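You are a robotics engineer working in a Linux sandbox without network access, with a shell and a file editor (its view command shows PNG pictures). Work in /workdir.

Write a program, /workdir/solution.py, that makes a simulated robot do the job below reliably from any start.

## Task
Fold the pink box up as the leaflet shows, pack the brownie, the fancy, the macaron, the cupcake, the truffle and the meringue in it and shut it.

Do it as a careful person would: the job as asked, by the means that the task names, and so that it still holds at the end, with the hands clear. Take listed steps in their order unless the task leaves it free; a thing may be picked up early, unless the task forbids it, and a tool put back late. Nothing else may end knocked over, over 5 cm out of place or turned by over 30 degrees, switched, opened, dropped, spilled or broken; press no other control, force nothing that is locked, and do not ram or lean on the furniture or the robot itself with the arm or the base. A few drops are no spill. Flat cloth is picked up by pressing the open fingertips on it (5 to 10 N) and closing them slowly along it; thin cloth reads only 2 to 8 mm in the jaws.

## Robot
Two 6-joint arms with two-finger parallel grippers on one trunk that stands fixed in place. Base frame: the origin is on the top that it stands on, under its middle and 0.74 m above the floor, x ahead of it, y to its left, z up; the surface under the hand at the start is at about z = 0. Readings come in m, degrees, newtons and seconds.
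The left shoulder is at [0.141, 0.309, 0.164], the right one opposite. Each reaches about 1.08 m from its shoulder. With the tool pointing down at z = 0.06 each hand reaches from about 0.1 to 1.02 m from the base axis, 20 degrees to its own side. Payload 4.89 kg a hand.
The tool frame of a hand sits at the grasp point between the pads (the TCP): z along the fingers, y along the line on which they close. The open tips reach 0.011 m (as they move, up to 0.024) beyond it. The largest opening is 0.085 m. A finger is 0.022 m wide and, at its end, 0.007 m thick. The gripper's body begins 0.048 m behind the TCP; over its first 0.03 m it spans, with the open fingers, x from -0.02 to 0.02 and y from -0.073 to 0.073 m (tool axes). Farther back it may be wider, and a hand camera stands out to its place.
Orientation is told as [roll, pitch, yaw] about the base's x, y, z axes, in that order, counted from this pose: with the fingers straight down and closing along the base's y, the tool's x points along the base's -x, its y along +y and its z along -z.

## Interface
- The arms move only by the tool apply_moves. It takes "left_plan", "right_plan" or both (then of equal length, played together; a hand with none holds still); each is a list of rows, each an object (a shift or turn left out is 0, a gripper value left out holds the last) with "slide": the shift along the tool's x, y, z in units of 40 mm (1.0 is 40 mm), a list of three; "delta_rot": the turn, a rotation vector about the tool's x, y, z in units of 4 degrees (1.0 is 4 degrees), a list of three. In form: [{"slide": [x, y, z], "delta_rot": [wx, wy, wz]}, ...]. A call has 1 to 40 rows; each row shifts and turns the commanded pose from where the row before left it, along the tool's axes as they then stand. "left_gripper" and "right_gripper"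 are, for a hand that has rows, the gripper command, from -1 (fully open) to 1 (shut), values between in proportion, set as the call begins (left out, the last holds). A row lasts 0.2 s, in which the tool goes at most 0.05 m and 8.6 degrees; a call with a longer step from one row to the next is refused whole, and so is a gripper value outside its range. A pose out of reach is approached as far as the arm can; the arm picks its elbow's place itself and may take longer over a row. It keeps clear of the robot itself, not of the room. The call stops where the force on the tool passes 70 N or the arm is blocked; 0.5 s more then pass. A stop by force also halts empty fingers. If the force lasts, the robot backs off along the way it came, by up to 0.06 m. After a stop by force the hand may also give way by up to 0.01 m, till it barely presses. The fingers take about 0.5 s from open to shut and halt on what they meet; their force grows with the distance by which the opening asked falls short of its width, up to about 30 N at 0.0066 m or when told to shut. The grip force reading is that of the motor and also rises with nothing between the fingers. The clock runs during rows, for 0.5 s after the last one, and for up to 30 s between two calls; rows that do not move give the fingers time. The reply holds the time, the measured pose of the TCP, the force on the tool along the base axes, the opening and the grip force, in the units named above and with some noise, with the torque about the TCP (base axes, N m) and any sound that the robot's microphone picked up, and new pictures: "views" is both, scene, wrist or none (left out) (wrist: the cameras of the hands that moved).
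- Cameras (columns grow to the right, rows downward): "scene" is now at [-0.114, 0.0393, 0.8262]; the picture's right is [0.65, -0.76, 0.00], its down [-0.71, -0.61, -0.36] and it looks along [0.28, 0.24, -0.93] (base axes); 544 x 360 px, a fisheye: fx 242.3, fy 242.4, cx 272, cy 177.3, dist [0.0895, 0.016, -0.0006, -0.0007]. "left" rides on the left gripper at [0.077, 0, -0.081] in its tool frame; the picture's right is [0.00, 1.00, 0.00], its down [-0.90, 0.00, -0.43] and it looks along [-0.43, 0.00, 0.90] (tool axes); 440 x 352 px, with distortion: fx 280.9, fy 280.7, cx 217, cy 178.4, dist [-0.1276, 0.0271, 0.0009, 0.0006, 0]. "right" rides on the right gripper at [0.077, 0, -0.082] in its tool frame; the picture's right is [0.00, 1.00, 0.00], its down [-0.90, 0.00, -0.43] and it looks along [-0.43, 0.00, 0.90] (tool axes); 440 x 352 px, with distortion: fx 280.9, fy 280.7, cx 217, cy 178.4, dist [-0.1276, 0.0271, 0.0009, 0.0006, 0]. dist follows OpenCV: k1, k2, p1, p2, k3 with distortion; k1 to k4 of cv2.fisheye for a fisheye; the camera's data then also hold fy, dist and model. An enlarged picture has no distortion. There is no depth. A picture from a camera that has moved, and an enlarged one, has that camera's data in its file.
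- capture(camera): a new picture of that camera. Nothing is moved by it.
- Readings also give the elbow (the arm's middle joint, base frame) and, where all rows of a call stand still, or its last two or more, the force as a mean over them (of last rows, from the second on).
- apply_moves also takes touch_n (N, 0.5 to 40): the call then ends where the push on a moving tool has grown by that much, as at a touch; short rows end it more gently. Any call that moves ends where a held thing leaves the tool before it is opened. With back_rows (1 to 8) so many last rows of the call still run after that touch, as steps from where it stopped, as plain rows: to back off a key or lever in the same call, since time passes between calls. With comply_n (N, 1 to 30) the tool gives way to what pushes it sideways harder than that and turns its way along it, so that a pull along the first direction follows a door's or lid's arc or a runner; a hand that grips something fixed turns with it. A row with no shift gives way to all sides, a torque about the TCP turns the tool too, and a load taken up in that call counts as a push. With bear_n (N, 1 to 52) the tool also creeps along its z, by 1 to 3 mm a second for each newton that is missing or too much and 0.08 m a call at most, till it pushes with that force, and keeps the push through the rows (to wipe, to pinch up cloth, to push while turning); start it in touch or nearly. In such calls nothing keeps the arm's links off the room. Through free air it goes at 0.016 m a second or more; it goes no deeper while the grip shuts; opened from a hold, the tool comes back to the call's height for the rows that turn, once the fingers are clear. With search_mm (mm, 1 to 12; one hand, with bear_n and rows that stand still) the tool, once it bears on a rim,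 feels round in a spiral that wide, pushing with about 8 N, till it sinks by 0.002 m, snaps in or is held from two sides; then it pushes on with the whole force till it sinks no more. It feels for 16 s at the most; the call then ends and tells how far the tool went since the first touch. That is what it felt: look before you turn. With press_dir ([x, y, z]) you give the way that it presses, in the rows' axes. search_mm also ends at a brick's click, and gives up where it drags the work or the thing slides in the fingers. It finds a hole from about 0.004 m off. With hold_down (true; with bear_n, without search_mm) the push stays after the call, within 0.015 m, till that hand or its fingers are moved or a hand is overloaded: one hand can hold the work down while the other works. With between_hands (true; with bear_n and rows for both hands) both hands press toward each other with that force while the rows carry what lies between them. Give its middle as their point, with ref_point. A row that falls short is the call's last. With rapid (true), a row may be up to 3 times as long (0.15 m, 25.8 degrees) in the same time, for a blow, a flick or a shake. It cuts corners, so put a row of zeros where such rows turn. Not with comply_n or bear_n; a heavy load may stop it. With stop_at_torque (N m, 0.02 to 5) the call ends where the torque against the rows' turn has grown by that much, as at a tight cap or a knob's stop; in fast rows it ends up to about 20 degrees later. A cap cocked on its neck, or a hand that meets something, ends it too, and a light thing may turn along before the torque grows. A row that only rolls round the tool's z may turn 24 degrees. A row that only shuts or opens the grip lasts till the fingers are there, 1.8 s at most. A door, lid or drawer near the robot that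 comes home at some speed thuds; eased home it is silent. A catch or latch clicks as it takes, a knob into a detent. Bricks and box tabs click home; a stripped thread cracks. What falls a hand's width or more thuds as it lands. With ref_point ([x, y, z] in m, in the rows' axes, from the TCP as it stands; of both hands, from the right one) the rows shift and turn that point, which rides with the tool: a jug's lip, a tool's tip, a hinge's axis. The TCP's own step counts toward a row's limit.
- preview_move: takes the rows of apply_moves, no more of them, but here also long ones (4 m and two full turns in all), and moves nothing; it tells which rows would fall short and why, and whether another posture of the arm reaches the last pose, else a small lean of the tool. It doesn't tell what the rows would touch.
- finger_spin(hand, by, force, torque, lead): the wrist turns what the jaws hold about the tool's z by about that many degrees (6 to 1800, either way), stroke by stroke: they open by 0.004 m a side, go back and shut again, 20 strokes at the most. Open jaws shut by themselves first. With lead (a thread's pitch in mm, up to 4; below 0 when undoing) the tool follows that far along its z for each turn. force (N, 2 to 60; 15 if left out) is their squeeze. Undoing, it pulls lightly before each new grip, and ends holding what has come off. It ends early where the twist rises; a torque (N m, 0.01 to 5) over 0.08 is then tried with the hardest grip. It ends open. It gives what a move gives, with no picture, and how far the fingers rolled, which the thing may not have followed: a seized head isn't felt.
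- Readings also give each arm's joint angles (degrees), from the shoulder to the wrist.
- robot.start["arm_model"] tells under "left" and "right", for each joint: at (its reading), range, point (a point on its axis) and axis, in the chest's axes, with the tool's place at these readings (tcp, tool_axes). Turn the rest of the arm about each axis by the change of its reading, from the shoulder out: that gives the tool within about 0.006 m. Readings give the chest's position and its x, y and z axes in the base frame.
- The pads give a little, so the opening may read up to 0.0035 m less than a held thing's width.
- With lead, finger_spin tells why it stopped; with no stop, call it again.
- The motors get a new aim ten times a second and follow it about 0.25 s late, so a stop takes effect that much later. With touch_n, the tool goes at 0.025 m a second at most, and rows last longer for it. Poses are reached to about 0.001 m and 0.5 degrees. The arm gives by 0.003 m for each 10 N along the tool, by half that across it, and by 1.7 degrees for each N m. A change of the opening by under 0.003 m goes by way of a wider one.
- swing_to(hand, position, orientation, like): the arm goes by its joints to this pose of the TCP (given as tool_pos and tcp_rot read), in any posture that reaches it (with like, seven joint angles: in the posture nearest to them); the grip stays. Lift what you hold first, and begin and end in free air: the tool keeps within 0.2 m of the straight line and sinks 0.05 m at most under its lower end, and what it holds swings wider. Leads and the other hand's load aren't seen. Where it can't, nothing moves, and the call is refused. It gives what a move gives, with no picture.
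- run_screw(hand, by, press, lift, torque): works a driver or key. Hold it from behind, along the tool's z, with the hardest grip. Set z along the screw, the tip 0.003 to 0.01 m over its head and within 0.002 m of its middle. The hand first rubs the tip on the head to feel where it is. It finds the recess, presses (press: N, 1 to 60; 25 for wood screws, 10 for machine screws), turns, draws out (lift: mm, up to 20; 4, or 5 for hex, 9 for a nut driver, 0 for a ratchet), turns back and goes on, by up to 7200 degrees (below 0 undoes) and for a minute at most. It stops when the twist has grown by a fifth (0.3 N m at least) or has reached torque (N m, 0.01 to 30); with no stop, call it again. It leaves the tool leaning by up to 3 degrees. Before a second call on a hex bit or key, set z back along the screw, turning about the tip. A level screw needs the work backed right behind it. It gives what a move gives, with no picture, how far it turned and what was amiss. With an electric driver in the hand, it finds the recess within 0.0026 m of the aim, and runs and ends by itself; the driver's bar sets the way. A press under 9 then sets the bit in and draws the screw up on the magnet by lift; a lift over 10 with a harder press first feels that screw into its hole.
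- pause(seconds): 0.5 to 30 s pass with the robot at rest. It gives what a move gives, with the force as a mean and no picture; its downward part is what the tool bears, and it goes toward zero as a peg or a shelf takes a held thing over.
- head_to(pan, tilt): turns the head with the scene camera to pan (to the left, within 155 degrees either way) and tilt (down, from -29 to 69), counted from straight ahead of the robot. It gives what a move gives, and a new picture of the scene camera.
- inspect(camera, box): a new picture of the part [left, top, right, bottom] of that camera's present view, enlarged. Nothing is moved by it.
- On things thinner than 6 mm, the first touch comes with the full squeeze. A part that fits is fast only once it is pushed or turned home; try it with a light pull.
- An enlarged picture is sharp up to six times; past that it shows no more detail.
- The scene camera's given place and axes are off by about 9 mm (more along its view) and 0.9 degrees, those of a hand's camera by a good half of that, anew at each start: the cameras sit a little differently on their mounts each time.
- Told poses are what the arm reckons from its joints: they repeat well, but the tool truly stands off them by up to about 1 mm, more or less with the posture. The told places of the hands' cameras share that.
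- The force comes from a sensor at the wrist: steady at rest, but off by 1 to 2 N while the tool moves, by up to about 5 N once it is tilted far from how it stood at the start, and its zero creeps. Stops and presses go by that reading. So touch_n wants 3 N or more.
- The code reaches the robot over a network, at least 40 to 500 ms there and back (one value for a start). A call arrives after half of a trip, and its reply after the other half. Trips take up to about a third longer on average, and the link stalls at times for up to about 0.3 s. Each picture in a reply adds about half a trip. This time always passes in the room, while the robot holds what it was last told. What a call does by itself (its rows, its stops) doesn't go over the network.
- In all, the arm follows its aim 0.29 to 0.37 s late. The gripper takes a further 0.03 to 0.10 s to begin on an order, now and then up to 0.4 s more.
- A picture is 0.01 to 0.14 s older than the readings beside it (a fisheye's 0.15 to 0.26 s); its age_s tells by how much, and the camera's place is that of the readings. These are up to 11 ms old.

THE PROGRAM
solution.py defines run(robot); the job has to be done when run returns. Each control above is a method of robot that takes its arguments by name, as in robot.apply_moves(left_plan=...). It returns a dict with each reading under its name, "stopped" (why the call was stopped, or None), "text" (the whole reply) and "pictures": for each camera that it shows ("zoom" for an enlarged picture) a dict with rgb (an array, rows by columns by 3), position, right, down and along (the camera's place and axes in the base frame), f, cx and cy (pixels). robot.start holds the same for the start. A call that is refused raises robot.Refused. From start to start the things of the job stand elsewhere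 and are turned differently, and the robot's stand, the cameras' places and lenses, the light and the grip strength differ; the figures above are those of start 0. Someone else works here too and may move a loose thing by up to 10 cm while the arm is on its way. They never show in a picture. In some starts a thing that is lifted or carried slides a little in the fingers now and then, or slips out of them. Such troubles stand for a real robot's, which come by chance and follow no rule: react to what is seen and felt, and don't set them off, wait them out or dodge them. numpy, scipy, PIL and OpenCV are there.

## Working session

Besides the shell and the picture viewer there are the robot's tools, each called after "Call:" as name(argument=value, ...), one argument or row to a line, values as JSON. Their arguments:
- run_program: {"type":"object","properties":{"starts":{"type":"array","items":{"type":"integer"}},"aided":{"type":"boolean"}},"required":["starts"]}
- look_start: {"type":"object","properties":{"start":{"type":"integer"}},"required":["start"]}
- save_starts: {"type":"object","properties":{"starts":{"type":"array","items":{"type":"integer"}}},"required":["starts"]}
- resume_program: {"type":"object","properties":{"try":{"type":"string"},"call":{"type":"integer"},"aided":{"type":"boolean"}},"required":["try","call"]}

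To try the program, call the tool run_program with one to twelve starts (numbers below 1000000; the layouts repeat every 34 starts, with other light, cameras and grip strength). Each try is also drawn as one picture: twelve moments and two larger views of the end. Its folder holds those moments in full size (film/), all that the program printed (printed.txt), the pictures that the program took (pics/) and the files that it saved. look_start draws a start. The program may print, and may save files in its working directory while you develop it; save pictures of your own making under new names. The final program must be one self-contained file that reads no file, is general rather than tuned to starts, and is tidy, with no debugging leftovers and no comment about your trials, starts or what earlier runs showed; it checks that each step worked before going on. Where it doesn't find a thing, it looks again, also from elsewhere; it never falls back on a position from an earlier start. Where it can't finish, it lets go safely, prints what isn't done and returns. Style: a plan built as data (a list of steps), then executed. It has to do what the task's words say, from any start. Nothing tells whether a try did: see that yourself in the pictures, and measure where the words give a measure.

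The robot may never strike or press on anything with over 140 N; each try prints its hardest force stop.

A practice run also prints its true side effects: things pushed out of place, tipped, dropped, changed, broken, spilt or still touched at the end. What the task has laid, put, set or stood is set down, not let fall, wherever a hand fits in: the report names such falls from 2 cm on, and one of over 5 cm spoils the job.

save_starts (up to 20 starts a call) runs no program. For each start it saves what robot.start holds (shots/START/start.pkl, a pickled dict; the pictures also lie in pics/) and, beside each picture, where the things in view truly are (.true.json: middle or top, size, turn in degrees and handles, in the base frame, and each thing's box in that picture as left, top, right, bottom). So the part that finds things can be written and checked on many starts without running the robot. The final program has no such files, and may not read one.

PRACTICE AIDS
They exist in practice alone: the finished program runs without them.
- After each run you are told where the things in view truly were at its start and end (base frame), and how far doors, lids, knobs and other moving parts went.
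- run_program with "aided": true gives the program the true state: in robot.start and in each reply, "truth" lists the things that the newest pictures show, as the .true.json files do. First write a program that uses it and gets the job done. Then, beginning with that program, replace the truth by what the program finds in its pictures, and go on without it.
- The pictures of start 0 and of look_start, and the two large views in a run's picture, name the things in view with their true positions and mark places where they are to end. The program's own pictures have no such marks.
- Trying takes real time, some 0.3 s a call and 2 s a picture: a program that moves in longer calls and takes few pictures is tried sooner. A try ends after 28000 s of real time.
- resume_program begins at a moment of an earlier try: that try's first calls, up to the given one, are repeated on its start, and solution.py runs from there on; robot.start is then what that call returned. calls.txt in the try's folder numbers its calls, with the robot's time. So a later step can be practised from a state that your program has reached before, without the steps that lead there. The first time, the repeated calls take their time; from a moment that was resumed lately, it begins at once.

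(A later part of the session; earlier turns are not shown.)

View /workdir/tmp/m.png

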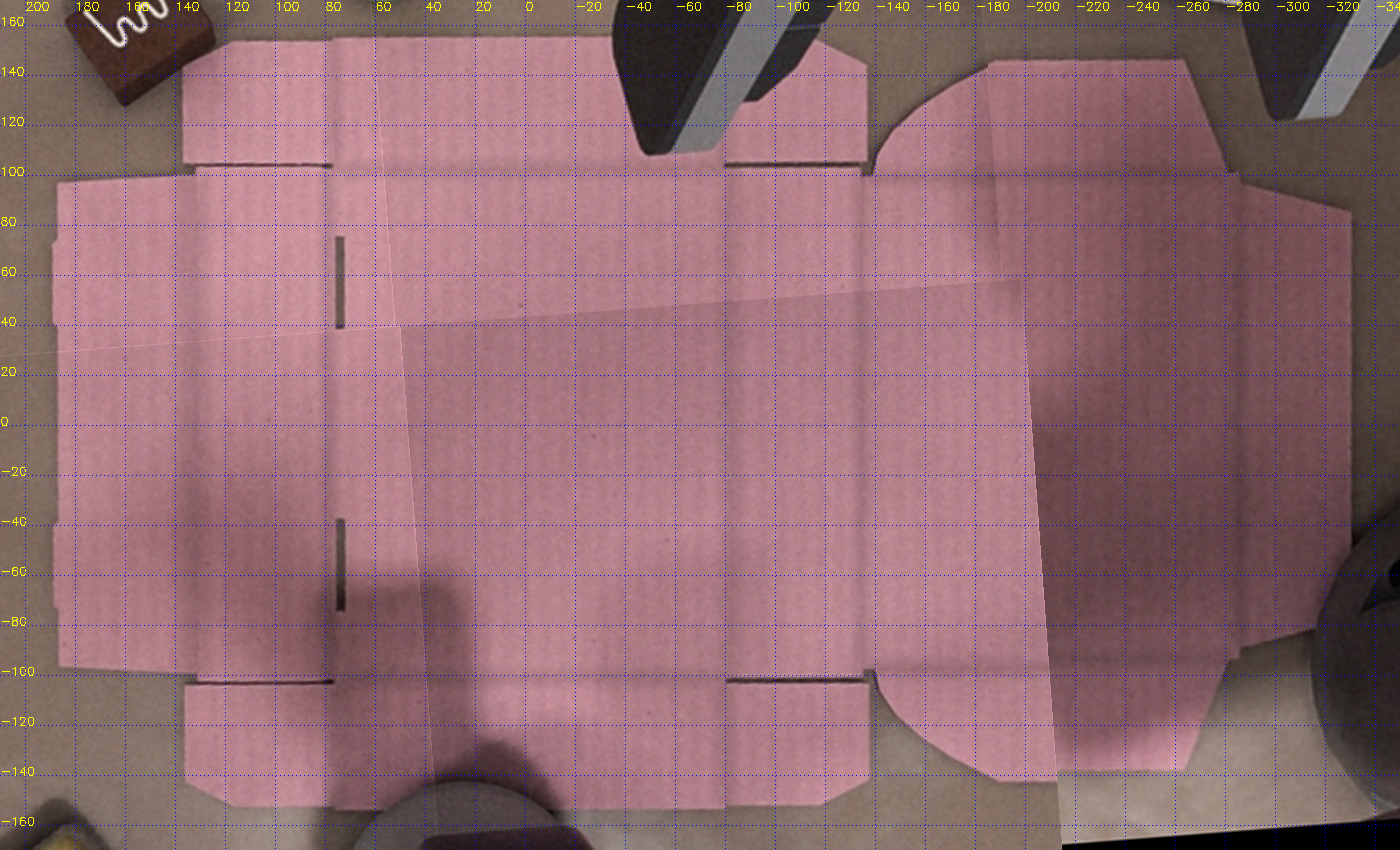

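```bash
cd /workdir; cat > lib0.py <<'E'
import numpy as np, cv2, json, pickle, time
from scipy.spatial.transform import Rotation as Rot
np.set_printoptions(precision=4,suppress=True,linewidth=200)
R0=np.diag([-1.,1,-1])
def rot(axis,deg):
    a=np.array(axis,float); return Rot.from_rotvec(a/np.linalg.norm(a)*np.radians(deg)).as_matrix()
def Rx(d): return rot([1,0,0],d)
def Ry(d): return rot([0,1,0],d)
def Rz(d): return rot([0,0,1],d)
def rpy(r,p,y): return Rot.from_euler('xyz',[r,p,y],degrees=True).as_matrix()@R0
def to_rpy(R): return Rot.from_matrix(R@R0).as_euler('xyz',degrees=True)
def sind(a): return np.sin(np.radians(a))
def cosd(a): return np.cos(np.radians(a))
def tipz(w): return 0.011+np.sqrt(0.0575**2-(0.037-(0.0853-w)/2)**2)-0.044
def grip(w): return float(np.clip(1-2*w/0.085,-1,1))
class Bot:
    def __init__(s,robot):
        s.r=robot; s.last=robot.start; s.truth={}; s.note(robot.start)
        if 'left_tool_pos' not in s.last: s.note(robot.pause(seconds=.5))
        s.cmd={}
        for h in ('left','right'):
            p,R=s.pose(h); F=R.T@np.array(s.last[h+'_wrist_force'])
            s.cmd[h]=(p-(R@(F*[.00015,.00015,.0003]) if np.linalg.norm(F)>5 else 0),R)
    def note(s,r):
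        if 'left_tool_pos' in r: s.last=r
        s.seen=[]
        for t in r.get('truth') or []: s.truth[t['name']]=t; s.seen.append(t['name'])
        return r
    def pose(s,h): return np.array(s.last[h+'_tool_pos']),rpy(*s.last[h+'_tcp_rot'])
    def state(s):
        t=s.truth
        if 'pink box' not in t: return ''
        x=t['pink box']
        ab=lambda k:''.join(w[0] for w in k[9:].split())
        return f"B{x['centre']} {x['yaw']%360-180:.0f} t{x['tilt']} "+' '.join(f"{ab(k)}={t[k]['now']:.0f}" for k in s.seen if 'now' in t[k] and abs(t[k]['now'])>0.5)
    def move(s,left=None,right=None,step=0.04,turn=8,still=0,q=False,**kw):
        W={h:w for h,w in (('left',left),('right',right)) if w is not None}
        n=max(len(w) for w in W.values())+still
        cur={h:s.cmd[h] for h in W}; rows={h:[] for h in W}; path={h:[cur[h]] for h in W}
        for i in range(n):
            tgt={h:W[h][min(i,len(W[h])-1)] for h in W}
            k=1
            for h in W:
                k=max(k,np.ceil(np.linalg.norm(np.array(tgt[h][0])-cur[h][0])/step-1e-6),np.ceil(np.degrees(Rot.from_matrix(cur[h][1].T@tgt[h][1]).magnitude())/turn-1e-6))
            for h in W:
                p,R=cur[h]; d=(np.array(tgt[h][0])-p)/k; w=Rot.from_matrix(R.T@tgt[h][1]).as_rotvec()/k
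                for j in range(int(k)):
                    rows[h].append({'slide':(R.T@d/0.04).tolist(),'delta_rot':(np.degrees(w)/4).tolist()})
                    R=R@Rot.from_rotvec(w).as_matrix(); p=p+d; path[h].append((p,R))
                cur[h]=(np.array(tgt[h][0],float),tgt[h][1])
        N=len(next(iter(rows.values())))
        for a in range(0,N,40):
            k2=dict(kw)
            if a+40<N: k2.pop('views',None)
            r=s.note(s.r.apply_moves(**{h+'_plan':rows[h][a:a+40] for h in W},**k2))
            ex=[l for l in r['text'].split('\n') if not l.startswith(('left_','right_','chest','head','time_s','right joints','left joints','pictures'))]
            if ex: print('  !!',[e[:170] for e in ex])
            bad=False
            for h in W:
                s.cmd[h]=path[h][min(a+40,N)]
                if r['stopped'] or h+' hand out of reach' in r['text']: s.cmd[h]=s.pose(h); bad=True
            if bad: break
        if not q:
            o=''
            for h in ('left','right'):
                p,R=s.pose(h)
                o+=f" {h[0].upper()}"+(f" e{((p-cur[h][0])*1000).round(1)} o{r[h+'_opening']*1000:.1f}" if h in W else '')+f" F{r[h+'_wrist_force']}"
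            print(f"{r['time_s']:.0f}"+o.replace(', ',',').replace('  ',' '),s.state())
        return r
class Frame:
    def __init__(s,x,y,th): s.o=np.array([x,y,0.]); s.R=Rz(th)
    def __call__(s,p,R,tool=(0,0,24.2)):
        """p, tool in mm; R is turn from the reference pose in box axes"""
        W=s.R@R@R0
        return (s.o+(s.R@np.array(p,float)-W@np.array(tool,float))/1000,W)
    def inv(s,pose,tool=(0,0,24.2)): return s.R.T@((pose[0]-s.o)*1000+pose[1]@np.array(tool,float))
I=np.eye(3)
E
cat > e1.py <<'E'
def run(robot):
    b=Bot(robot); B=Frame(.189,-.04,-4.2)
    RL=Rx(-25)@Rz(-90)
    b.move(left=[B([0,110,150],RL),B([0,110,8],RL)],right=[B([120,-80,200],I),B([172,-50,60],I),B([172,-50,6],I)],left_gripper=1,right_gripper=1,still=2,views='both')
    for z in (3,2,1,0,-1):
        b.move(left=[B([0,110,z+3],RL)],right=[B([172,-50,z-1],I)],still=3)
    print(B.inv(b.pose('left')),B.inv(b.pose('right')))
    T=(11,0,24.2)
    b.move(right=[B([161,-50,.3],I,T),B([157,-50,.3],I,T)],still=3)
    for x in (155,154,153,152):
        b.move(right=[B([x,-50,.3],I,T)],still=3)
    for a in (3,6,10,15,20,30,40):
        b.move(right=[B([101+51*cosd(a),-50,.3+51*sind(a)*.8],I,T)],still=3,step=.002)
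    b.move(right=[B([165,-50,20],I,T)],still=3,views='both')
E
cat lib0.py e1.py > solution.py; tail -2 runs/010_start3/calls.txt
```

```text
13 30.2 s apply_moves
14 30.4 s inspect
```

Call:
resume_program(
  try="runs/010_start3",
  call=13,
  aided=true,
)

```text
start 3: the program ran to its end; ended at 66 s after 19 calls; force stops 0; side effects: cake box front is still touched; picture: runs/011_start3/film.png
truly, at the start (base frame, m): pink box middle [0.152, -0.25, 0.001], turned 178.0 degrees; brownie middle [0.348, 0.095, 0.011], turned -62.0 degrees; pink box inside top [0.152, -0.251, 0.002], turned 178.0 degrees; fancy middle [0.019, 0.157, 0.012], turned -146.0 degrees; macaron middle [0.381, 0.004, 0.012], turned 34.0 degrees; cupcake middle [0.42, 0.401, 0.018], turned -161.0 degrees; meringue middle [0.462, 0.159, 0.016], turned -152.0 degrees; leaflet middle [0.443, -0.281, 0.133], turned -104.0 degrees; plug middle [0.25, 0.34, 0.014], turned -168.0 degrees; pink box left front ear middle [0.283, -0.149, 0.001], turned to -0.0 degrees (shut 90.0, open 0.0); pink box left side middle [0.279, -0.255, 0.001], turned to 0.0 degrees (shut 90.0, open 0.0)
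truly, at the end (base frame, m): pink box middle [0.189, -0.04, 0.001], turned 176.0 degrees; brownie middle [0.352, 0.1, 0.011], turned -59.0 degrees; pink box inside top [0.189, -0.042, 0.002], turned 176.0 degrees; fancy middle [0.019, 0.157, 0.012], turned -146.0 degrees; macaron middle [0.381, 0.004, 0.012], turned 34.0 degrees; cupcake middle [0.42, 0.401, 0.018], turned -161.0 degrees; meringue middle [0.462, 0.159, 0.016], turned -152.0 degrees; pink box wall top middle [0.199, 0.093, 0.001], turned to 0.3 degrees (shut 90.0, open 0.0); pink box front wall middle [0.197, 0.065, 0.001], turned to 0.0 degrees (shut 90.0, open 0.0); pink box inner wall middle [0.202, 0.121, 0.001], turned to 0.2 degrees (shut 90.0, open 0.0); pink box left side middle [0.316, -0.05, 0.002], turned to 1.0 degrees (shut 90.0, open 0.0); pink box left back ear middle [0.307, -0.155, 0.002], turned to 0.0 degrees (shut 90.0, open 0.0); pink box left front ear middle [0.324, 0.056, 0.002], turned to 0.3 degrees (shut 90.0, open 0.0); pink box right front ear middle [0.071, 0.076, 0.001], turned to 0.4 degrees (shut 90.0, open 0.0); pink box left lid wing middle [0.29, -0.26, 0.001], turned to 0.1 degrees (shut 90.0, open 0.0); pink box right side middle [0.062, -0.031, 0.001], turned to 0.1 degrees (shut 90.0, open 0.0)
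truly, parts that move: pink box left front ear turns from 90 (shut) to 0 (open) degrees: -0 at the start, -0 to 0.3 on the way, 0.3 at the end; pink box left side turns from 90 (shut) to 0 (open) degrees: 0 at the start, 0 to 2.1 on the way, 1 at the end; pink box inner wall turns from 90 (shut) to 0 (open) degrees: -0 at the start, -0 to 0.2 on the way, 0.2 at the end; pink box front wall turns from 90 (shut) to 0 (open) degrees: -0 at the start, -0.1 to -0 on the way, 0 at the end; pink box wall top turns from 90 (shut) to 0 (open) degrees: -0 at the start, -0.2 to 0.3 on the way, 0.3 at the end; pink box right front ear turns from 90 (shut) to 0 (open) degrees: -0 at the start, -0 to 0.4 on the way, 0.4 at the end; pink box right side turns from 90 (shut) to 0 (open) degrees: 0 at the start, 0 to 0.1 on the way, 0.1 at the end; pink box back wall turns from 90 (shut) to 0 (open) degrees: -0 at the start, -0.2 to -0 on the way, -0.2 at the end
35 L e[0.2 1.3 0.1] o0.0 F[0.2,-0.1,0.2] R e[-0.6 0.3 -0.2] o0.0 F[0.0,0.3,0.4] B[0.189, -0.04, 0.001] -4 t0 
37 L e[0.6 1.4 0.3] o0.0 F[0.8,-1.0,1.3] R e[-0.7 -0. -0.3] o0.0 F[0.1,-0.3,0.3] B[0.189, -0.04, 0.001] -4 t0 
38 L e[0.6 1.4 1.2] o0.0 F[0.0,-0.2,3.4] R e[-0.7 0.3 -0.1] o0.0 F[-0.1,0.3,0.3] B[0.189, -0.04, 0.001] -4 t0 
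40 L e[0.6 1.4 2.1] o0.0 F[-0.2,0.6,6.8] R e[-0.5 0.3 -0.3] o0.0 F[0.2,-0.2,0.5] B[0.189, -0.04, 0.001] -4 t0 
42 L e[0.6 1.4 3.1] o0.0 F[-0.3,0.5,6.5] R e[-0.5 0.3 0.5] o0.0 F[-0.1,0.1,2.7] B[0.189, -0.04, 0.001] -4 t0 
43 L e[0.6 1.5 3.9] o0.0 F[-0.9,0.5,10.4] R e[-0.5 0.3 1.5] o0.0 F[-0.3,-0.5,3.7] B[0.189, -0.04, 0.001] -4 t0 
[  0.4301 111.5352   5.8674] [171.4636 -49.7726  -0.5   ]
45 L F[-1.0,0.4,10.2] R e[-0.3 -0.  0.3] o0.0 F[0.2,-0.4,-0.3] B[0.189, -0.04, 0.001] -4 t0 
46 L F[-1.2,0.1,10.2] R e[0.2 0.2 0.2] o0.0 F[0.1,-0.2,-0.1] B[0.189, -0.04, 0.001] -4 t0 
48 L F[-1.1,0.1,10.3] R e[-0.3 0.4 0. ] o0.0 F[0.3,-0.1,-0.3] B[0.189, -0.04, 0.001] -4 t0 
50 L F[-1.1,0.3,10.3] R e[-0.2 -0.2 0.1] o0.0 F[0.4,-0.1,-0.4] B[0.189, -0.04, 0.001] -4 t0 
51 L F[-1.0,0.3,10.3] R e[ 0.3 -0.2 0.3] o0.0 F[3.2,-0.5,-0.4] B[0.189, -0.04, 0.001] -4 t0 
53 L F[-1.5,-0.1,9.7] R e[ 0.1 -0.  0.4] o0.0 F[2.1,0.4,-0.6] B[0.189, -0.04, 0.001] -4 t0 ls=2
55 L F[-1.3,0.0,9.9] R e[ 0.3 -0.1 0.2] o0.0 F[0.2,-0.3,-0.3] B[0.189, -0.04, 0.001] -4 t0 ls=1
57 L F[-0.9,-0.1,9.7] R e[0.4 0.5 0.1] o0.0 F[0.4,0.1,-0.7] B[0.189, -0.04, 0.001] -4 t0 ls=1
58 L F[-1.0,0.0,10.0] R e[ 0.3 -0.  0. ] o0.0 F[0.4,0.2,-0.4] B[0.189, -0.04, 0.001] -4 t0 ls=1
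60 L F[-1.1,-0.1,9.7] R e[ 0.3 0.2 -0.4] o0.0 F[0.0,0.2,-0.6] B[0.189, -0.04, 0.001] -4 t0 ls=1
62 L F[-1.4,-0.5,9.8] R e[-0.4 0.3 0.1] o0.0 F[0.3,0.4,0.1] B[0.189, -0.04, 0.001] -4 t0 ls=1
64 L F[-1.1,0.0,9.9] R e[ 0.2 -0.3 0.3] o0.0 F[0.0,-0.7,-0.3] B[0.189, -0.04, 0.001] -4 t0 ls=1
66 L F[-1.1,0.3,9.6] R e[-0.7 0.2 0.3] o0.0 F[-0.4,0.0,-0.3] B[0.189, -0.04, 0.001] -4 t0 ls=1
```

```bash
cd /workdir; sed -n 14,25p runs/011_start3/calls.txt | tr '\n' ';'; cat > e1.py <<'E'
def run(robot):
    b=Bot(robot); B=Frame(.189,-.04,-4.2)
    T=(11,0,24.2)
    for r in (50,49):
        b.move(right=[B([101+r,-50,-.2],I,T)],still=2,step=.001)
        for a in (2,4,7,10,15,20,30,40):
            b.move(right=[B([101+r*cosd(a),-50,-.2+r*sind(a)*.9],I,T)],still=2,step=.002)
            if a>7 and b.truth['pink box left side']['now']<3: break
        else: break
        b.move(right=[B([160,-50,10],I,T),B([160,-50,-.2],I,T),B([154,-50,-.2],I,T)],still=2)
    b.move(right=[B([165,-50,20],I,T)],still=3,views='both')
E
cat lib0.py e1.py > solution.py
```

```text
14 35.3 s apply_moves;15 37.0 s apply_moves;16 38.5 s apply_moves;17 40.1 s apply_moves;18 41.6 s apply_moves;19 43.2 s apply_moves;20 44.9 s apply_moves;21 46.5 s apply_moves;22 48.0 s apply_moves;23 49.6 s apply_moves;24 51.3 s apply_moves;25 53.0 s apply_moves;
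```

Call:
resume_program(
  try="runs/011_start3",
  call=22,
  aided=true,
)

```text
start 3: the program ran to its end; ended at 72 s after 15 calls; force stops 0; side effects: cake box front is still touched; picture: runs/012_start3/film.png
truly, at the start (base frame, m): pink box middle [0.152, -0.25, 0.001], turned 178.0 degrees; brownie middle [0.348, 0.095, 0.011], turned -62.0 degrees; pink box inside top [0.152, -0.251, 0.002], turned 178.0 degrees; fancy middle [0.019, 0.157, 0.012], turned -146.0 degrees; macaron middle [0.381, 0.004, 0.012], turned 34.0 degrees; cupcake middle [0.42, 0.401, 0.018], turned -161.0 degrees; meringue middle [0.462, 0.159, 0.016], turned -152.0 degrees; leaflet middle [0.443, -0.281, 0.133], turned -104.0 degrees; plug middle [0.25, 0.34, 0.014], turned -168.0 degrees; pink box left front ear middle [0.283, -0.149, 0.001], turned to -0.0 degrees (shut 90.0, open 0.0); pink box left side middle [0.279, -0.255, 0.001], turned to 0.0 degrees (shut 90.0, open 0.0)
truly, at the end (base frame, m): pink box middle [0.187, -0.04, 0.001], turned 175.0 degrees; brownie middle [0.352, 0.1, 0.011], turned -59.0 degrees; pink box inside top [0.187, -0.042, 0.002], turned 175.0 degrees; fancy middle [0.019, 0.157, 0.012], turned -146.0 degrees; macaron middle [0.381, 0.004, 0.012], turned 34.0 degrees; cupcake middle [0.42, 0.401, 0.018], turned -161.0 degrees; truffle middle [0.148, 0.302, 0.013], turned -97.0 degrees; meringue middle [0.462, 0.159, 0.016], turned -152.0 degrees; pink box wall top middle [0.199, 0.093, 0.001], turned to 0.4 degrees (shut 90.0, open 0.0); pink box front wall middle [0.197, 0.065, 0.001], turned to -0.0 degrees (shut 90.0, open 0.0); pink box inner wall middle [0.202, 0.121, 0.001], turned to 0.2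 degrees (shut 90.0, open 0.0); pink box left side middle [0.314, -0.052, 0.001], turned to 0.0 degrees (shut 90.0, open 0.0); pink box left back ear middle [0.304, -0.156, 0.001], turned to 0.0 degrees (shut 90.0, open 0.0); pink box left front ear middle [0.323, 0.054, 0.002], turned to 1.1 degrees (shut 90.0, open 0.0); pink box right front ear middle [0.07, 0.077, 0.002], turned to 1.1 degrees (shut 90.0, open 0.0); pink box right side middle [0.061, -0.029, 0.001], turned to 0.1 degrees (shut 90.0, open 0.0)
truly, parts that move: pink box left front ear turns from 90 (shut) to 0 (open) degrees: -0 at the start, -0 to 1.3 on the way, 1.1 at the end; pink box left side turns from 90 (shut) to 0 (open) degrees: 0 at the start, 0 to 6.9 on the way, 0 at the end; pink box left lid wing turns from 90 (shut) to 0 (open) degrees: 0.1 at the start, 0 to 0.1 on the way, 0 at the end; pink box left back ear turns from 90 (shut) to 0 (open) degrees: 0 at the start, 0 to 0 on the way, 0 at the end; pink box back wall turns from 90 (shut) to 0 (open) degrees: 0 at the start, 0 to 0 on the way, 0 at the end; pink box lid turns from 90 (shut) to 0 (open) degrees: 0 at the start, 0 to 0 on the way, 0 at the end; pink box lid flap turns from 90 (shut) to 0 (open) degrees: 0 at the start, 0 to 0 on the way, 0 at the end; pink box right lid wing turns from 90 (shut) to 0 (open) degrees: 0.1 at the start, 0.1 to 0.1 on the way, 0.1 at the end
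50 L F[-1.9,-0.3,10.0] R e[ 0.8 -0.3 0.5] o0.0 F[4.0,-0.9,1.3] B[0.189, -0.04, 0.001] -4 t0 
51 L F[-2.2,-0.1,10.0] R e[ 0.6 -0.5 0.2] o0.0 F[3.0,-0.8,-0.3] B[0.188, -0.04, 0.001] -5 t0 ls=1
52 L F[-2.3,0.2,10.3] R e[ 0.5 -0.2 -0.5] o0.0 F[2.0,-1.6,-0.4] B[0.188, -0.04, 0.001] -5 t0 ls=2
54 L F[-1.6,0.8,9.9] R e[ 0.2 -0.3 0.2] o0.0 F[2.8,-2.0,-1.1] B[0.188, -0.04, 0.002] -5 t0 ls=4
56 L F[-1.8,0.3,9.6] R e[ 0.1 -0.5 -0. ] o0.0 F[2.9,-1.9,-1.3] B[0.188, -0.041, 0.002] -5 t1 fw=1 ls=5 lfe=1 rfe=1
57 L F[-1.8,0.6,9.7] R e[ 0.1 -0.5 -0. ] o0.0 F[2.9,-1.3,-0.9] B[0.187, -0.04, 0.003] -5 t2 fw=2 ls=7 lfe=1 rfe=2
59 L F[-2.0,0.1,9.6] R e[-0.3 -0.1 0.1] o0.0 F[0.4,-0.1,-0.6] B[0.187, -0.04, 0.001] -5 t0 lfe=1 rfe=1
60 L F[-2.1,-0.1,9.8] R e[-0.5 -0.2 0.4] o0.0 F[0.3,-0.1,-0.3] B[0.187, -0.04, 0.001] -5 t0 lfe=1 rfe=1
62 L F[-1.7,-0.1,9.7] R e[-0. -0.2 0.5] o0.0 F[0.5,0.0,0.5] B[0.187, -0.04, 0.001] -5 t0 lfe=1 rfe=1
64 L F[-1.6,-0.2,9.7] R e[-0.2 -0.3 -0.1] o0.0 F[0.1,-0.5,0.2] B[0.187, -0.04, 0.001] -5 t0 lfe=1 rfe=1
65 L F[-1.7,-0.1,10.0] R e[ 0.1 -0.3 0.4] o0.0 F[0.2,-0.2,-0.4] B[0.187, -0.04, 0.001] -5 t0 lfe=1 rfe=1
67 L F[-1.7,-0.1,9.7] R e[ 0.3 -0.4 0.2] o0.0 F[0.3,-0.3,-0.8] B[0.187, -0.04, 0.001] -5 t0 lfe=1 rfe=1
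68 L F[-1.7,-0.2,9.6] R e[-1.1 -0.1 0. ] o0.0 F[0.4,0.0,-0.6] B[0.187, -0.04, 0.001] -5 t0 lfe=1 rfe=1
70 L F[-1.6,0.1,9.7] R e[-0.2 -0.  0. ] o0.0 F[0.4,0.1,-0.2] B[0.187, -0.04, 0.001] -5 t0 lfe=1 rfe=1
72 L F[-1.5,0.1,9.7] R e[-0.9 -0.1 -0.3] o0.0 F[0.3,-0.1,-0.2] B[0.187, -0.04, 0.001] -5 t0 lfe=1 rfe=1
```

```bash
cd /workdir; cat > e1.py <<'E'
def run(robot):
    b=Bot(robot); B=Frame(.189,-.04,-4.2)
    RL=Rx(-30)@Rz(-90)
    T=(11,0,24.2)
    b.move(left=[B([-30,0,150],RL),B([-30,0,12],RL)],right=[B([140,-80,200],I),B([158,-0,60],I,T),B([158,-0,6],I,T)],left_gripper=1,right_gripper=1,still=2,views='both')
    b.move(left=[B([-30,0,2.7],RL)],right=[B([158,0,-.2],I,T)],still=2,step=.003)
    r=50.5
    b.move(right=[B([101+r,0,-.2],I,T)],still=2,step=.002)
    for a in (4,10,20,30,40):
        b.move(right=[B([101+r*cosd(a),0,-.2+r*sind(a)*.95],I,T)],still=2,step=.002)
    b.move(right=[B([158,0,30],I,T)],still=3,step=.005)
    b.move(right=[B([158,0,30],I,T)],still=20)
    b.move(right=[B([158,0,2],I,T)],still=1,views='both')
E
cat lib0.py e1.py > solution.py
```

```text
(no output)
```

Call:
resume_program(
  try="runs/010_start3",
  call=13,
  aided=true,
)

```text
start 3: the program ran to its end; ended at 58 s after 11 calls; force stops 0; side effects: cake box is still touched; picture: runs/013_start3/film.png
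truly, at the start (base frame, m): pink box middle [0.152, -0.25, 0.001], turned 178.0 degrees; brownie middle [0.348, 0.095, 0.011], turned -62.0 degrees; pink box inside top [0.152, -0.251, 0.002], turned 178.0 degrees; fancy middle [0.019, 0.157, 0.012], turned -146.0 degrees; macaron middle [0.381, 0.004, 0.012], turned 34.0 degrees; cupcake middle [0.42, 0.401, 0.018], turned -161.0 degrees; meringue middle [0.462, 0.159, 0.016], turned -152.0 degrees; leaflet middle [0.443, -0.281, 0.133], turned -104.0 degrees; plug middle [0.25, 0.34, 0.014], turned -168.0 degrees; pink box left front ear middle [0.283, -0.149, 0.001], turned to -0.0 degrees (shut 90.0, open 0.0); pink box left side middle [0.279, -0.255, 0.001], turned to 0.0 degrees (shut 90.0, open 0.0)
truly, at the end (base frame, m): pink box middle [0.189, -0.04, 0.001], turned 176.0 degrees; brownie middle [0.352, 0.1, 0.011], turned -59.0 degrees; pink box inside top [0.189, -0.042, 0.002], turned 176.0 degrees; fancy middle [0.019, 0.157, 0.012], turned -146.0 degrees; macaron middle [0.381, 0.004, 0.012], turned 34.0 degrees; cupcake middle [0.42, 0.401, 0.018], turned -161.0 degrees; truffle middle [0.148, 0.302, 0.013], turned -97.0 degrees; meringue middle [0.462, 0.159, 0.016], turned -152.0 degrees; pink box left side middle [0.316, -0.05, 0.003], turned to 3.8 degrees (shut 90.0, open 0.0); pink box front wall middle [0.197, 0.065, 0.001], turned to 0.0 degrees (shut 90.0, open 0.0); pink box right side middle [0.062, -0.031, 0.001], turned to 0.1 degrees (shut 90.0, open 0.0); pink box left back ear middle [0.307, -0.155, 0.003], turned to 0.0 degrees (shut 90.0, open 0.0); pink box left front ear middle [0.323, 0.056, 0.003], turned to 0.2 degrees (shut 90.0, open 0.0); pink box back wall middle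 [0.181, -0.146, 0.001], turned to 0.0 degrees (shut 90.0, open 0.0); pink box right front ear middle [0.071, 0.075, 0.001], turned to 0.0 degrees (shut 90.0, open 0.0); pink box inner wall middle [0.201, 0.121, 0.001], turned to 0.2 degrees (shut 90.0, open 0.0)
truly, parts that move: pink box left front ear turns from 90 (shut) to 0 (open) degrees: -0 at the start, -0 to 0.2 on the way, 0.2 at the end; pink box left side turns from 90 (shut) to 0 (open) degrees: 0 at the start, 0 to 18.3 on the way, 3.8 at the end; pink box left lid wing turns from 90 (shut) to 0 (open) degrees: 0.1 at the start, 0.1 to 0.1 on the way, 0.1 at the end; pink box left back ear turns from 90 (shut) to 0 (open) degrees: 0 at the start, 0 to 0 on the way, 0 at the end; pink box back wall turns from 90 (shut) to 0 (open) degrees: 0 at the start, 0 to 0 on the way, 0 at the end; pink box lid turns from 90 (shut) to 0 (open) degrees: 0 at the start, 0 to 0 on the way, 0 at the end; pink box lid flap turns from 90 (shut) to 0 (open) degrees: 0 at the start, 0 to 0 on the way, 0 at the end; pink box right lid wing turns from 90 (shut) to 0 (open) degrees: 0.1 at the start, 0.1 to 0.1 on the way, 0.1 at the end
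36 L e[-0.3 0.7 0.4] o0.0 F[0.4,-0.1,0.1] R e[-0.2 0.2 0.1] o0.0 F[-0.2,0.3,0.4] B[0.189, -0.04, 0.001] -4 t0 
38 L e[0. 0.9 4. ] o0.0 F[-0.7,0.4,11.3] R e[-0.2 -0.  0.6] o0.0 F[0.0,-0.3,0.2] B[0.189, -0.04, 0.001] -4 t0 
40 L F[-0.9,0.5,11.0] R e[1. 0. 0.6] o0.0 F[4.9,-0.4,-0.1] B[0.189, -0.04, 0.001] -4 t0 
41 L F[-0.9,0.5,11.1] R e[ 1.3 -0.  0.1] o0.0 F[4.2,-0.8,-0.6] B[0.189, -0.04, 0.001] -4 t0 ls=4
43 L F[-1.0,0.1,11.5] R e[ 0.9 -0.4 0.6] o0.0 F[4.2,-0.8,-1.6] B[0.189, -0.04, 0.001] -4 t0 ls=10
45 L F[-2.3,-0.5,11.0] R e[ 0.9 -0.3 0.3] o0.0 F[5.3,-1.8,-1.1] B[0.189, -0.04, 0.001] -4 t0 ls=18
47 L F[-1.9,-0.6,11.2] R e[-0.2 -0.2 0.2] o0.0 F[0.8,0.4,-0.5] B[0.189, -0.04, 0.001] -4 t0 ls=4
49 L F[-1.7,-0.4,11.2] R e[ 0.1 -0.3 0.7] o0.0 F[0.1,0.0,-0.9] B[0.189, -0.04, 0.001] -4 t0 ls=4
52 L F[-1.6,-0.5,11.2] R e[ 0.1 -0.3 0.3] o0.0 F[-0.3,0.3,-0.1] B[0.189, -0.04, 0.001] -4 t0 ls=4
56 L F[-1.6,-0.4,10.9] R e[ 0.1 -0.3 0.3] o0.0 F[-0.3,0.0,-0.1] B[0.189, -0.04, 0.001] -4 t0 ls=4
58 L F[-1.7,-0.3,10.9] R e[-0.1 -0.2 0.4] o0.0 F[0.1,0.3,0.1] B[0.189, -0.04, 0.001] -4 t0 ls=4
```

```bash
cd /workdir; cat > e1.py <<'E'
def run(robot):
    b=Bot(robot); B=Frame(.189,-.04,-4.2)
    T=(11,0,24.2)
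    b.move(right=[B([158,0,-1.2],I,T)],still=2,step=.003,views='wrist')
    r=50.5
    b.move(right=[B([101+r,0,-1.2],I,T)]+[B([101+r*cosd(a),0,-.5+r*sind(a)*.95],I,T) for a in range(5,46,5)],still=2,step=.005)
    b.move(right=[B([150,0,40],I,T),B([160,0,30],I,T),B([160,0,5],I,T)],still=3,step=.01)
    for x,z in ((145,10),(135,20),(120,30),(110,35),(102,38),(130,38),(95,38),(130,38),(90,38),(130,38),(85,38),(130,38)):
        print(x,z,end=' ');b.move(right=[B([x,0,z],I,T)],still=3,step=.005)
    b.move(right=[B([x,0,z],I,T)],still=39,step=.005)
    b.move(right=[B([x,0,z],I,T)],still=39,step=.005,views='both')
E
cat lib0.py e1.py > solution.py
```

```text
(no output)
```

Call:
resume_program(
  try="runs/013_start3",
  call=15,
  aided=true,
)

```text
start 3: the program ran to its end; ended at 93 s after 17 calls; force stops 0; side effects: cake box is still touched; picture: runs/014_start3/film.png
truly, at the start (base frame, m): pink box middle [0.152, -0.25, 0.001], turned 178.0 degrees; brownie middle [0.348, 0.095, 0.011], turned -62.0 degrees; pink box inside top [0.152, -0.251, 0.002], turned 178.0 degrees; fancy middle [0.019, 0.157, 0.012], turned -146.0 degrees; macaron middle [0.381, 0.004, 0.012], turned 34.0 degrees; cupcake middle [0.42, 0.401, 0.018], turned -161.0 degrees; meringue middle [0.462, 0.159, 0.016], turned -152.0 degrees; leaflet middle [0.443, -0.281, 0.133], turned -104.0 degrees; plug middle [0.25, 0.34, 0.014], turned -168.0 degrees; pink box left front ear middle [0.283, -0.149, 0.001], turned to -0.0 degrees (shut 90.0, open 0.0); pink box left side middle [0.279, -0.255, 0.001], turned to 0.0 degrees (shut 90.0, open 0.0)
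truly, at the end (base frame, m): pink box middle [0.187, -0.04, 0.001], turned 176.0 degrees; brownie middle [0.352, 0.1, 0.011], turned -59.0 degrees; pink box inside top [0.187, -0.041, 0.002], turned 176.0 degrees; fancy middle [0.019, 0.157, 0.012], turned -146.0 degrees; macaron middle [0.381, 0.004, 0.012], turned 34.0 degrees; cupcake middle [0.42, 0.401, 0.018], turned -161.0 degrees; truffle middle [0.148, 0.302, 0.013], turned -97.0 degrees; meringue middle [0.462, 0.159, 0.016], turned -152.0 degrees; pink box left side middle [0.301, -0.049, 0.023], turned to 58.6 degrees (shut 90.0, open 0.0); pink box front wall middle [0.195, 0.065, 0.001], turned to 0.0 degrees (shut 90.0, open 0.0); pink box right side middle [0.06, -0.031, 0.001], turned to 0.2 degrees (shut 90.0, open 0.0); pink box left back ear middle [0.293, -0.153, 0.023], turned to 0.0 degrees (shut 90.0, open 0.0); pink box left front ear middle [0.309, 0.057, 0.023], turned to 0.2 degrees (shut 90.0, open 0.0); pink box back wall middle [0.179, -0.146, 0.001], turned to 0.0 degrees (shut 90.0, open 0.0); pink box wall top middle [0.197, 0.093, 0.001], turned to -0.1 degrees (shut 90.0, open 0.0); pink box right front ear middle [0.068, 0.075, 0.001], turned to 0.0 degrees (shut 90.0, open 0.0)
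truly, parts that move: pink box left front ear turns from 90 (shut) to 0 (open) degrees: -0 at the start, -0 to 0.2 on the way, 0.2 at the end; pink box left side turns from 90 (shut) to 0 (open) degrees: 0 at the start, 0 to 110.9 on the way, 58.6 at the end; pink box left lid wing turns from 90 (shut) to 0 (open) degrees: 0.1 at the start, 0.1 to 0.1 on the way, 0.1 at the end; pink box left back ear turns from 90 (shut) to 0 (open) degrees: 0 at the start, 0 to 0 on the way, 0 at the end; pink box back wall turns from 90 (shut) to 0 (open) degrees: 0 at the start, 0 to 0.1 on the way, 0 at the end; pink box lid turns from 90 (shut) to 0 (open) degrees: 0 at the start, 0 to 0 on the way, 0 at the end; pink box lid flap turns from 90 (shut) to 0 (open) degrees: 0 at the start, 0 to 0 on the way, 0 at the end; pink box right lid wing turns from 90 (shut) to 0 (open) degrees: 0.1 at the start, 0.1 to 0.1 on the way, 0.1 at the end
39 L F[-0.6,0.2,11.2] R e[-0.1 0.4 0.7] o0.0 F[0.1,0.4,0.8] B[0.189, -0.04, 0.001] -4 t0 
42 L F[-2.3,-0.1,11.2] R e[ 1.9 -0.6 1.4] o0.0 F[8.0,-2.2,3.5] B[0.189, -0.04, 0.001] -4 t0 ls=43
45 L F[-2.2,-0.1,11.3] R e[-0.7 -0.3 0. ] o0.0 F[0.1,-0.2,0.3] B[0.189, -0.04, 0.001] -4 t0 ls=17
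145 10 47 L F[-3.4,-0.3,11.4] R e[ 3.3 -0.7 1.4] o0.0 F[10.0,-1.3,2.8] B[0.188, -0.04, 0.001] -4 t0 ls=20
135 20 49 L F[-4.9,0.8,11.8] R e[ 2.3 -0.4 1.9] o0.0 F[7.5,-0.3,3.7] B[0.186, -0.04, 0.001] -4 t0 ls=40
120 30 51 L F[-4.7,0.5,11.6] R e[ 0.3 -0.3 0.3] o0.0 F[2.9,0.9,0.5] B[0.186, -0.04, 0.001] -4 t0 ls=65
110 35 53 L F[-4.5,0.3,11.3] R e[-0.6 -0.1 -0.3] o0.0 F[2.0,-0.1,-1.0] B[0.186, -0.04, 0.001] -4 t0 ls=78
102 38 55 L F[-4.3,0.6,11.3] R e[ 0.  0.2 -0.4] o0.0 F[1.7,-0.6,-0.7] B[0.186, -0.04, 0.001] -4 t0 ls=86
130 38 58 L F[-3.9,0.4,11.2] R e[ 0.3 -0.3 0. ] o0.0 F[0.5,-0.5,0.2] B[0.186, -0.04, 0.001] -4 t0 ls=52
95 38 60 L F[-3.7,0.0,10.7] R e[ 0.4 -0. -0.1] o0.0 F[2.2,-0.7,-0.6] B[0.186, -0.04, 0.001] -4 t0 ls=95
130 38 63 L F[-3.5,-0.2,11.4] R e[ 0.1 -0.2 -0.1] o0.0 F[0.2,0.1,0.2] B[0.186, -0.04, 0.001] -4 t0 ls=53
90 38 66 L F[-3.4,0.1,11.4] R e[ 0.6 -0.3 0.1] o0.0 F[2.3,0.1,-0.4] B[0.186, -0.04, 0.001] -4 t0 ls=103
130 38 69 L F[-3.3,0.2,10.9] R e[-0.3 -0.2 0.2] o0.0 F[-0.4,0.0,-0.3] B[0.186, -0.04, 0.001] -4 t0 ls=54
85 38 72 L F[-2.5,0.0,10.9] R e[-0.1 -0.2 -0.4] o0.0 F[2.5,-0.7,-0.2] B[0.186, -0.04, 0.001] -4 t0 ls=111
130 38 75 L F[-2.1,0.6,10.9] R e[-0.2 -0.4 0.2] o0.0 F[-0.3,-0.2,-0.4] B[0.186, -0.04, 0.001] -4 t0 ls=59
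84 L F[-2.5,0.3,10.6] R e[-0.2 -0.4 0.2] o0.0 F[0.2,0.3,-0.2] B[0.187, -0.04, 0.001] -4 t0 ls=59
93 L F[-2.3,-0.1,10.2] R e[-0.2 -0.4 0.2] o0.0 F[0.1,0.1,-0.1] B[0.187, -0.04, 0.001] -4 t0 ls=59
```

```bash
cd /workdir; cat > e1.py <<'E'
def run(robot):
    b=Bot(robot); B=Frame(.188,-.04,-4.2); t0=time.time()
    T=(11,0,24.2)
    b.move(right=[B([159,0,-1.2],I,T)],step=.003,views='wrist')
    r=51.5
    b.move(right=[B([101+r,0,-1.2],I,T)]+[B([101+r*cosd(a),0,-.5+r*sind(a)*.96],I,T) for a in range(5,56,5)]+[B([160,0,40],I,T),B([165,0,15],Ry(25),T)],step=.01)
    R=Ry(25)
    for a in (125,145,160,175):
        b.move(right=[B([101+38*cosd(c),0,1+38*sind(c)],R,T) for c in range(45,a+1,5)][::-3][::-1],still=2,step=.02)
        b.move(right=[B([101+55*cosd(c),0,1+55*sind(c)],R,T) for c in (a-20,100,60)],still=2,step=.02)
    print(time.time()-t0)
    b.move(right=[B([160,0,40],I,T)],views='wrist')
    print(time.time()-t0)
E
cat lib0.py e1.py > solution.py
```

```text
(no output)
```

Call:
resume_program(
  try="runs/013_start3",
  call=15,
  aided=true,
)

```text
start 3: the program ran to its end; ended at 65 s after 11 calls; force stops 0; side effects: cake box is still touched; picture: runs/015_start3/film.png
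truly, at the start (base frame, m): pink box middle [0.152, -0.25, 0.001], turned 178.0 degrees; brownie middle [0.348, 0.095, 0.011], turned -62.0 degrees; pink box inside top [0.152, -0.251, 0.002], turned 178.0 degrees; fancy middle [0.019, 0.157, 0.012], turned -146.0 degrees; macaron middle [0.381, 0.004, 0.012], turned 34.0 degrees; cupcake middle [0.42, 0.401, 0.018], turned -161.0 degrees; meringue middle [0.462, 0.159, 0.016], turned -152.0 degrees; leaflet middle [0.443, -0.281, 0.133], turned -104.0 degrees; plug middle [0.25, 0.34, 0.014], turned -168.0 degrees; pink box left front ear middle [0.283, -0.149, 0.001], turned to -0.0 degrees (shut 90.0, open 0.0); pink box left side middle [0.279, -0.255, 0.001], turned to 0.0 degrees (shut 90.0, open 0.0)
truly, at the end (base frame, m): pink box middle [0.189, -0.04, 0.001], turned 176.0 degrees; brownie middle [0.352, 0.1, 0.011], turned -59.0 degrees; pink box inside top [0.189, -0.042, 0.002], turned 176.0 degrees; fancy middle [0.019, 0.157, 0.012], turned -146.0 degrees; macaron middle [0.381, 0.004, 0.012], turned 34.0 degrees; cupcake middle [0.42, 0.401, 0.018], turned -161.0 degrees; truffle middle [0.148, 0.302, 0.013], turned -97.0 degrees; meringue middle [0.462, 0.159, 0.016], turned -152.0 degrees; pink box left side middle [0.314, -0.05, 0.01], turned to 19.5 degrees (shut 90.0, open 0.0); pink box front wall middle [0.197, 0.065, 0.001], turned to 0.0 degrees (shut 90.0, open 0.0); pink box right side middle [0.062, -0.031, 0.001], turned to 0.1 degrees (shut 90.0, open 0.0); pink box back wall middle [0.181, -0.146, 0.001], turned to 0.1 degrees (shut 90.0, open 0.0); pink box left back ear middle [0.306, -0.154, 0.01], turned to 0.0 degrees (shut 90.0, open 0.0); pink box wall top middle [0.199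, 0.093, 0.001], turned to -0.1 degrees (shut 90.0, open 0.0); pink box left front ear middle [0.322, 0.057, 0.01], turned to 0.2 degrees (shut 90.0, open 0.0); pink box right front ear middle [0.071, 0.075, 0.001], turned to 0.0 degrees (shut 90.0, open 0.0)
truly, parts that move: pink box left front ear turns from 90 (shut) to 0 (open) degrees: -0 at the start, -0 to 0.2 on the way, 0.2 at the end; pink box left side turns from 90 (shut) to 0 (open) degrees: 0 at the start, 0 to 20.4 on the way, 19.5 at the end; pink box left lid wing turns from 90 (shut) to 0 (open) degrees: 0.1 at the start, 0.1 to 0.1 on the way, 0.1 at the end; pink box left back ear turns from 90 (shut) to 0 (open) degrees: 0 at the start, 0 to 0 on the way, 0 at the end; pink box back wall turns from 90 (shut) to 0 (open) degrees: 0 at the start, 0 to 0.1 on the way, 0.1 at the end; pink box lid turns from 90 (shut) to 0 (open) degrees: 0 at the start, 0 to 0 on the way, 0 at the end; pink box lid flap turns from 90 (shut) to 0 (open) degrees: 0 at the start, 0 to 0 on the way, 0 at the end; pink box right lid wing turns from 90 (shut) to 0 (open) degrees: 0.1 at the start, 0.1 to 0.1 on the way, 0.1 at the end
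38 L F[-1.0,0.6,11.0] R e[-0.2 0.3 0.8] o0.0 F[-0.1,0.4,1.4] B[0.189, -0.04, 0.001] -4 t0 
43 L F[-2.0,0.4,11.6] R e[-0.8 0.4 0.4] o0.0 F[-0.4,-0.1,1.1] B[0.189, -0.04, 0.001] -4 t0 ls=20
46 L F[-1.9,-0.1,11.2] R e[-0.8 -0.5 0.6] o0.0 F[0.4,0.2,-0.1] B[0.189, -0.04, 0.001] -4 t0 ls=20
48 L F[-1.8,-0.3,11.3] R e[-0.5 -0.5 0.2] o0.0 F[-0.5,0.3,-0.4] B[0.189, -0.04, 0.001] -4 t0 ls=20
51 L F[-1.2,0.1,11.3] R e[-0.1 0.1 0.3] o0.0 F[0.4,0.3,0.1] B[0.189, -0.04, 0.001] -4 t0 ls=20
53 L F[-1.7,0.3,11.0] R e[-0.7 -0.7 0.5] o0.0 F[-0.2,-0.1,-0.4] B[0.189, -0.04, 0.001] -4 t0 ls=20
56 L F[-1.2,0.5,11.5] R e[-0.2 -0.  0.3] o0.0 F[0.7,0.3,0.1] B[0.189, -0.04, 0.001] -4 t0 ls=20
58 L F[-1.1,0.6,11.0] R e[-0.7 -0.5 -0.2] o0.0 F[0.1,-0.1,0.0] B[0.189, -0.04, 0.001] -4 t0 ls=20
61 L F[-1.3,0.3,10.8] R e[ 0.9 -0.5 6.1] o0.0 F[0.0,-3.8,19.2] B[0.189, -0.04, 0.001] -4 t0 ls=20
64 L F[-1.3,0.3,11.2] R e[-0.4 -0.6 -0.3] o0.0 F[0.0,0.0,0.1] B[0.189, -0.04, 0.001] -4 t0 ls=20
63.58507585525513
65 L F[-1.2,0.7,11.0] R e[-0.7 -0.5 0.6] o0.0 F[-0.4,-0.1,-0.3] B[0.189, -0.04, 0.001] -4 t0 ls=20
67.94679236412048
```

```bash
cd /workdir; cat > e1.py <<'E'
def run(robot):
    b=Bot(robot); B=Frame(.188,-.04,-4.2); t0=time.time()
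    T=(11,0,24.2)
    b.move(right=[B([159,0,-1.2],I,T)],step=.003,views='wrist')
    r=51.5
    R=Ry(25)
    b.move(right=[B([101+r,0,-1.2],I,T)]+[B([101+r*cosd(a),0,-.5+r*sind(a)*.96],I,T) for a in range(5,61,5)]+[B([160,0,40],I,T),B([160,0,11],R,T),B([140,0,11],R,T),B([130,0,14],R,T)],step=.01)
    for a in (125,145,160,175):
        b.move(right=[B([101+38*cosd(c),0,1+38*sind(c)],R,T) for c in np.linspace(45,a,8)],still=1,step=.02)
        b.move(right=[B([101+58*cosd(c),0,1+58*sind(c)],R,T) for c in (a-20,110,80,45)],still=1,step=.03)
    b.move(right=[B([160,0,40],I,T)],views='wrist')
E
cat lib0.py e1.py > solution.py
```

```text
(no output)
```

Call:
resume_program(
  try="runs/013_start3",
  call=15,
  aided=true,
)

```text
start 3: the program ran to its end; ended at 65 s after 11 calls; force stops 0; side effects: cake box is still touched; picture: runs/016_start3/film.png
truly, at the start (base frame, m): pink box middle [0.152, -0.25, 0.001], turned 178.0 degrees; brownie middle [0.348, 0.095, 0.011], turned -62.0 degrees; pink box inside top [0.152, -0.251, 0.002], turned 178.0 degrees; fancy middle [0.019, 0.157, 0.012], turned -146.0 degrees; macaron middle [0.381, 0.004, 0.012], turned 34.0 degrees; cupcake middle [0.42, 0.401, 0.018], turned -161.0 degrees; meringue middle [0.462, 0.159, 0.016], turned -152.0 degrees; leaflet middle [0.443, -0.281, 0.133], turned -104.0 degrees; plug middle [0.25, 0.34, 0.014], turned -168.0 degrees; pink box left front ear middle [0.283, -0.149, 0.001], turned to -0.0 degrees (shut 90.0, open 0.0); pink box left side middle [0.279, -0.255, 0.001], turned to 0.0 degrees (shut 90.0, open 0.0)
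truly, at the end (base frame, m): pink box middle [0.186, -0.04, 0.001], turned 176.0 degrees; brownie middle [0.352, 0.1, 0.011], turned -59.0 degrees; pink box inside top [0.186, -0.042, 0.002], turned 176.0 degrees; fancy middle [0.019, 0.157, 0.012], turned -146.0 degrees; macaron middle [0.381, 0.004, 0.012], turned 34.0 degrees; cupcake middle [0.42, 0.401, 0.018], turned -161.0 degrees; truffle middle [0.148, 0.302, 0.013], turned -97.0 degrees; meringue middle [0.462, 0.159, 0.016], turned -152.0 degrees; pink box left side middle [0.289, -0.048, 0.027], turned to 85.3 degrees (shut 90.0, open 0.0); pink box front wall middle [0.194, 0.065, 0.001], turned to 0.1 degrees (shut 90.0, open 0.0); pink box right side middle [0.059, -0.031, 0.001], turned to 0.1 degrees (shut 90.0, open 0.0); pink box left back ear middle [0.297, -0.149, 0.025], turned to -35.6 degrees (shut 90.0, open 0.0); pink box left front ear middle [0.312, 0.052, 0.025], turned to -33.2 degrees (shut 90.0, open 0.0); pink box back wall middle [0.178, -0.146, 0.001], turned to 0.1 degrees (shut 90.0, open 0.0); pink box wall top middle [0.196, 0.093, 0.001], turned to -0.1 degrees (shut 90.0, open 0.0); pink box right front ear middle [0.067, 0.075, 0.001], turned to 0.0 degrees (shut 90.0, open 0.0)
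truly, parts that move: pink box left front ear turns from 90 (shut) to 0 (open) degrees: -0 at the start, -63.4 to 0.2 on the way, -33.2 at the end; pink box left side turns from 90 (shut) to 0 (open) degrees: 0 at the start, 0 to 161.1 on the way, 85.3 at the end; pink box left lid wing turns from 90 (shut) to 0 (open) degrees: 0.1 at the start, 0.1 to 0.1 on the way, 0.1 at the end; pink box left back ear turns from 90 (shut) to 0 (open) degrees: 0 at the start, -63.3 to 0 on the way, -35.6 at the end; pink box back wall turns from 90 (shut) to 0 (open) degrees: 0 at the start, 0 to 0.2 on the way, 0.1 at the end; pink box lid turns from 90 (shut) to 0 (open) degrees: 0 at the start, 0 to 0 on the way, 0 at the end; pink box lid flap turns from 90 (shut) to 0 (open) degrees: 0 at the start, 0 to 0 on the way, 0 at the end; pink box right lid wing turns from 90 (shut) to 0 (open) degrees: 0.1 at the start, 0.1 to 0.1 on the way, 0.1 at the end
38 L F[-1.0,0.6,11.0] R e[-0.2 0.3 0.8] o0.0 F[-0.1,0.4,1.4] B[0.189, -0.04, 0.001] -4 t0 
44 L F[-2.0,0.1,11.0] R e[-0.1 -0.2 -0.2] o0.0 F[1.9,-0.6,-0.4] B[0.189, -0.04, 0.001] -4 t0 ls=43
47 L F[-1.6,-0.3,11.1] R e[ 0.3 -0.1 0.6] o0.0 F[2.7,0.6,0.2] B[0.189, -0.04, 0.001] -4 t0 ls=126
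49 L F[-1.9,0.2,11.2] R e[-0.1 -0.2 -0.3] o0.0 F[-0.2,0.2,-0.3] B[0.189, -0.04, 0.001] -4 t0 ls=63
52 L F[-1.6,0.1,10.9] R e[ 1.1 -0.3 0.9] o0.0 F[6.4,0.0,2.8] B[0.189, -0.04, 0.001] -4 t0 ls=144 lbe=-10 lfe=-10
54 L F[-1.2,0.5,10.5] R e[-0.6 -0. -0.2] o0.0 F[-0.3,-0.2,0.0] B[0.189, -0.04, 0.001] -4 t0 ls=73
56 L F[-1.5,0.7,10.5] R e[ 2.3 -0.3 4.7] o0.0 F[7.5,-3.4,14.5] B[0.189, -0.04, 0.001] -4 t0 ls=152 lbe=-29 lfe=-29
59 L F[-1.2,0.2,11.0] R e[-0.8 -0.5 -0.2] o0.0 F[-0.1,0.2,-0.1] B[0.189, -0.04, 0.001] -4 t0 ls=79 lbe=-15 lfe=-15
61 L F[-1.4,-0.1,10.7] R e[ 2.5 -0.2 11. ] o0.0 F[2.0,-3.5,31.7] B[0.189, -0.04, 0.001] -4 t0 ls=161 lbe=-63 lfe=-63
64 L F[-1.3,1.8,11.5] R e[-0.5 -0.3 -0.6] o0.0 F[-0.1,-0.3,0.2] B[0.186, -0.04, 0.001] -4 t0 ls=85 lbe=-36 lfe=-33
65 L F[-0.9,2.3,11.5] R e[-0.4 -0.2 0.4] o0.0 F[-0.5,-0.3,-0.2] B[0.186, -0.04, 0.001] -4 t0 ls=85 lbe=-36 lfe=-33
```

```bash
cd /tmp; for g in egl osmesa; do MUJOCO_GL=$g python3 -c "
import mujoco
m=mujoco.MjModel.from_xml_string('<mujoco><worldbody><geom size=\".1\"/></worldbody></mujoco>');d=mujoco.MjData(m);r=mujoco.Renderer(m,100,100);mujoco.mj_forward(m,d);r.update_scene(d);print(r.render().mean())" 2>&1 | tail -1; done
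```

```text
AttributeError: 'NoneType' object has no attribute 'eglQueryString'
AttributeError: 'NoneType' object has no attribute 'glGetError'
```

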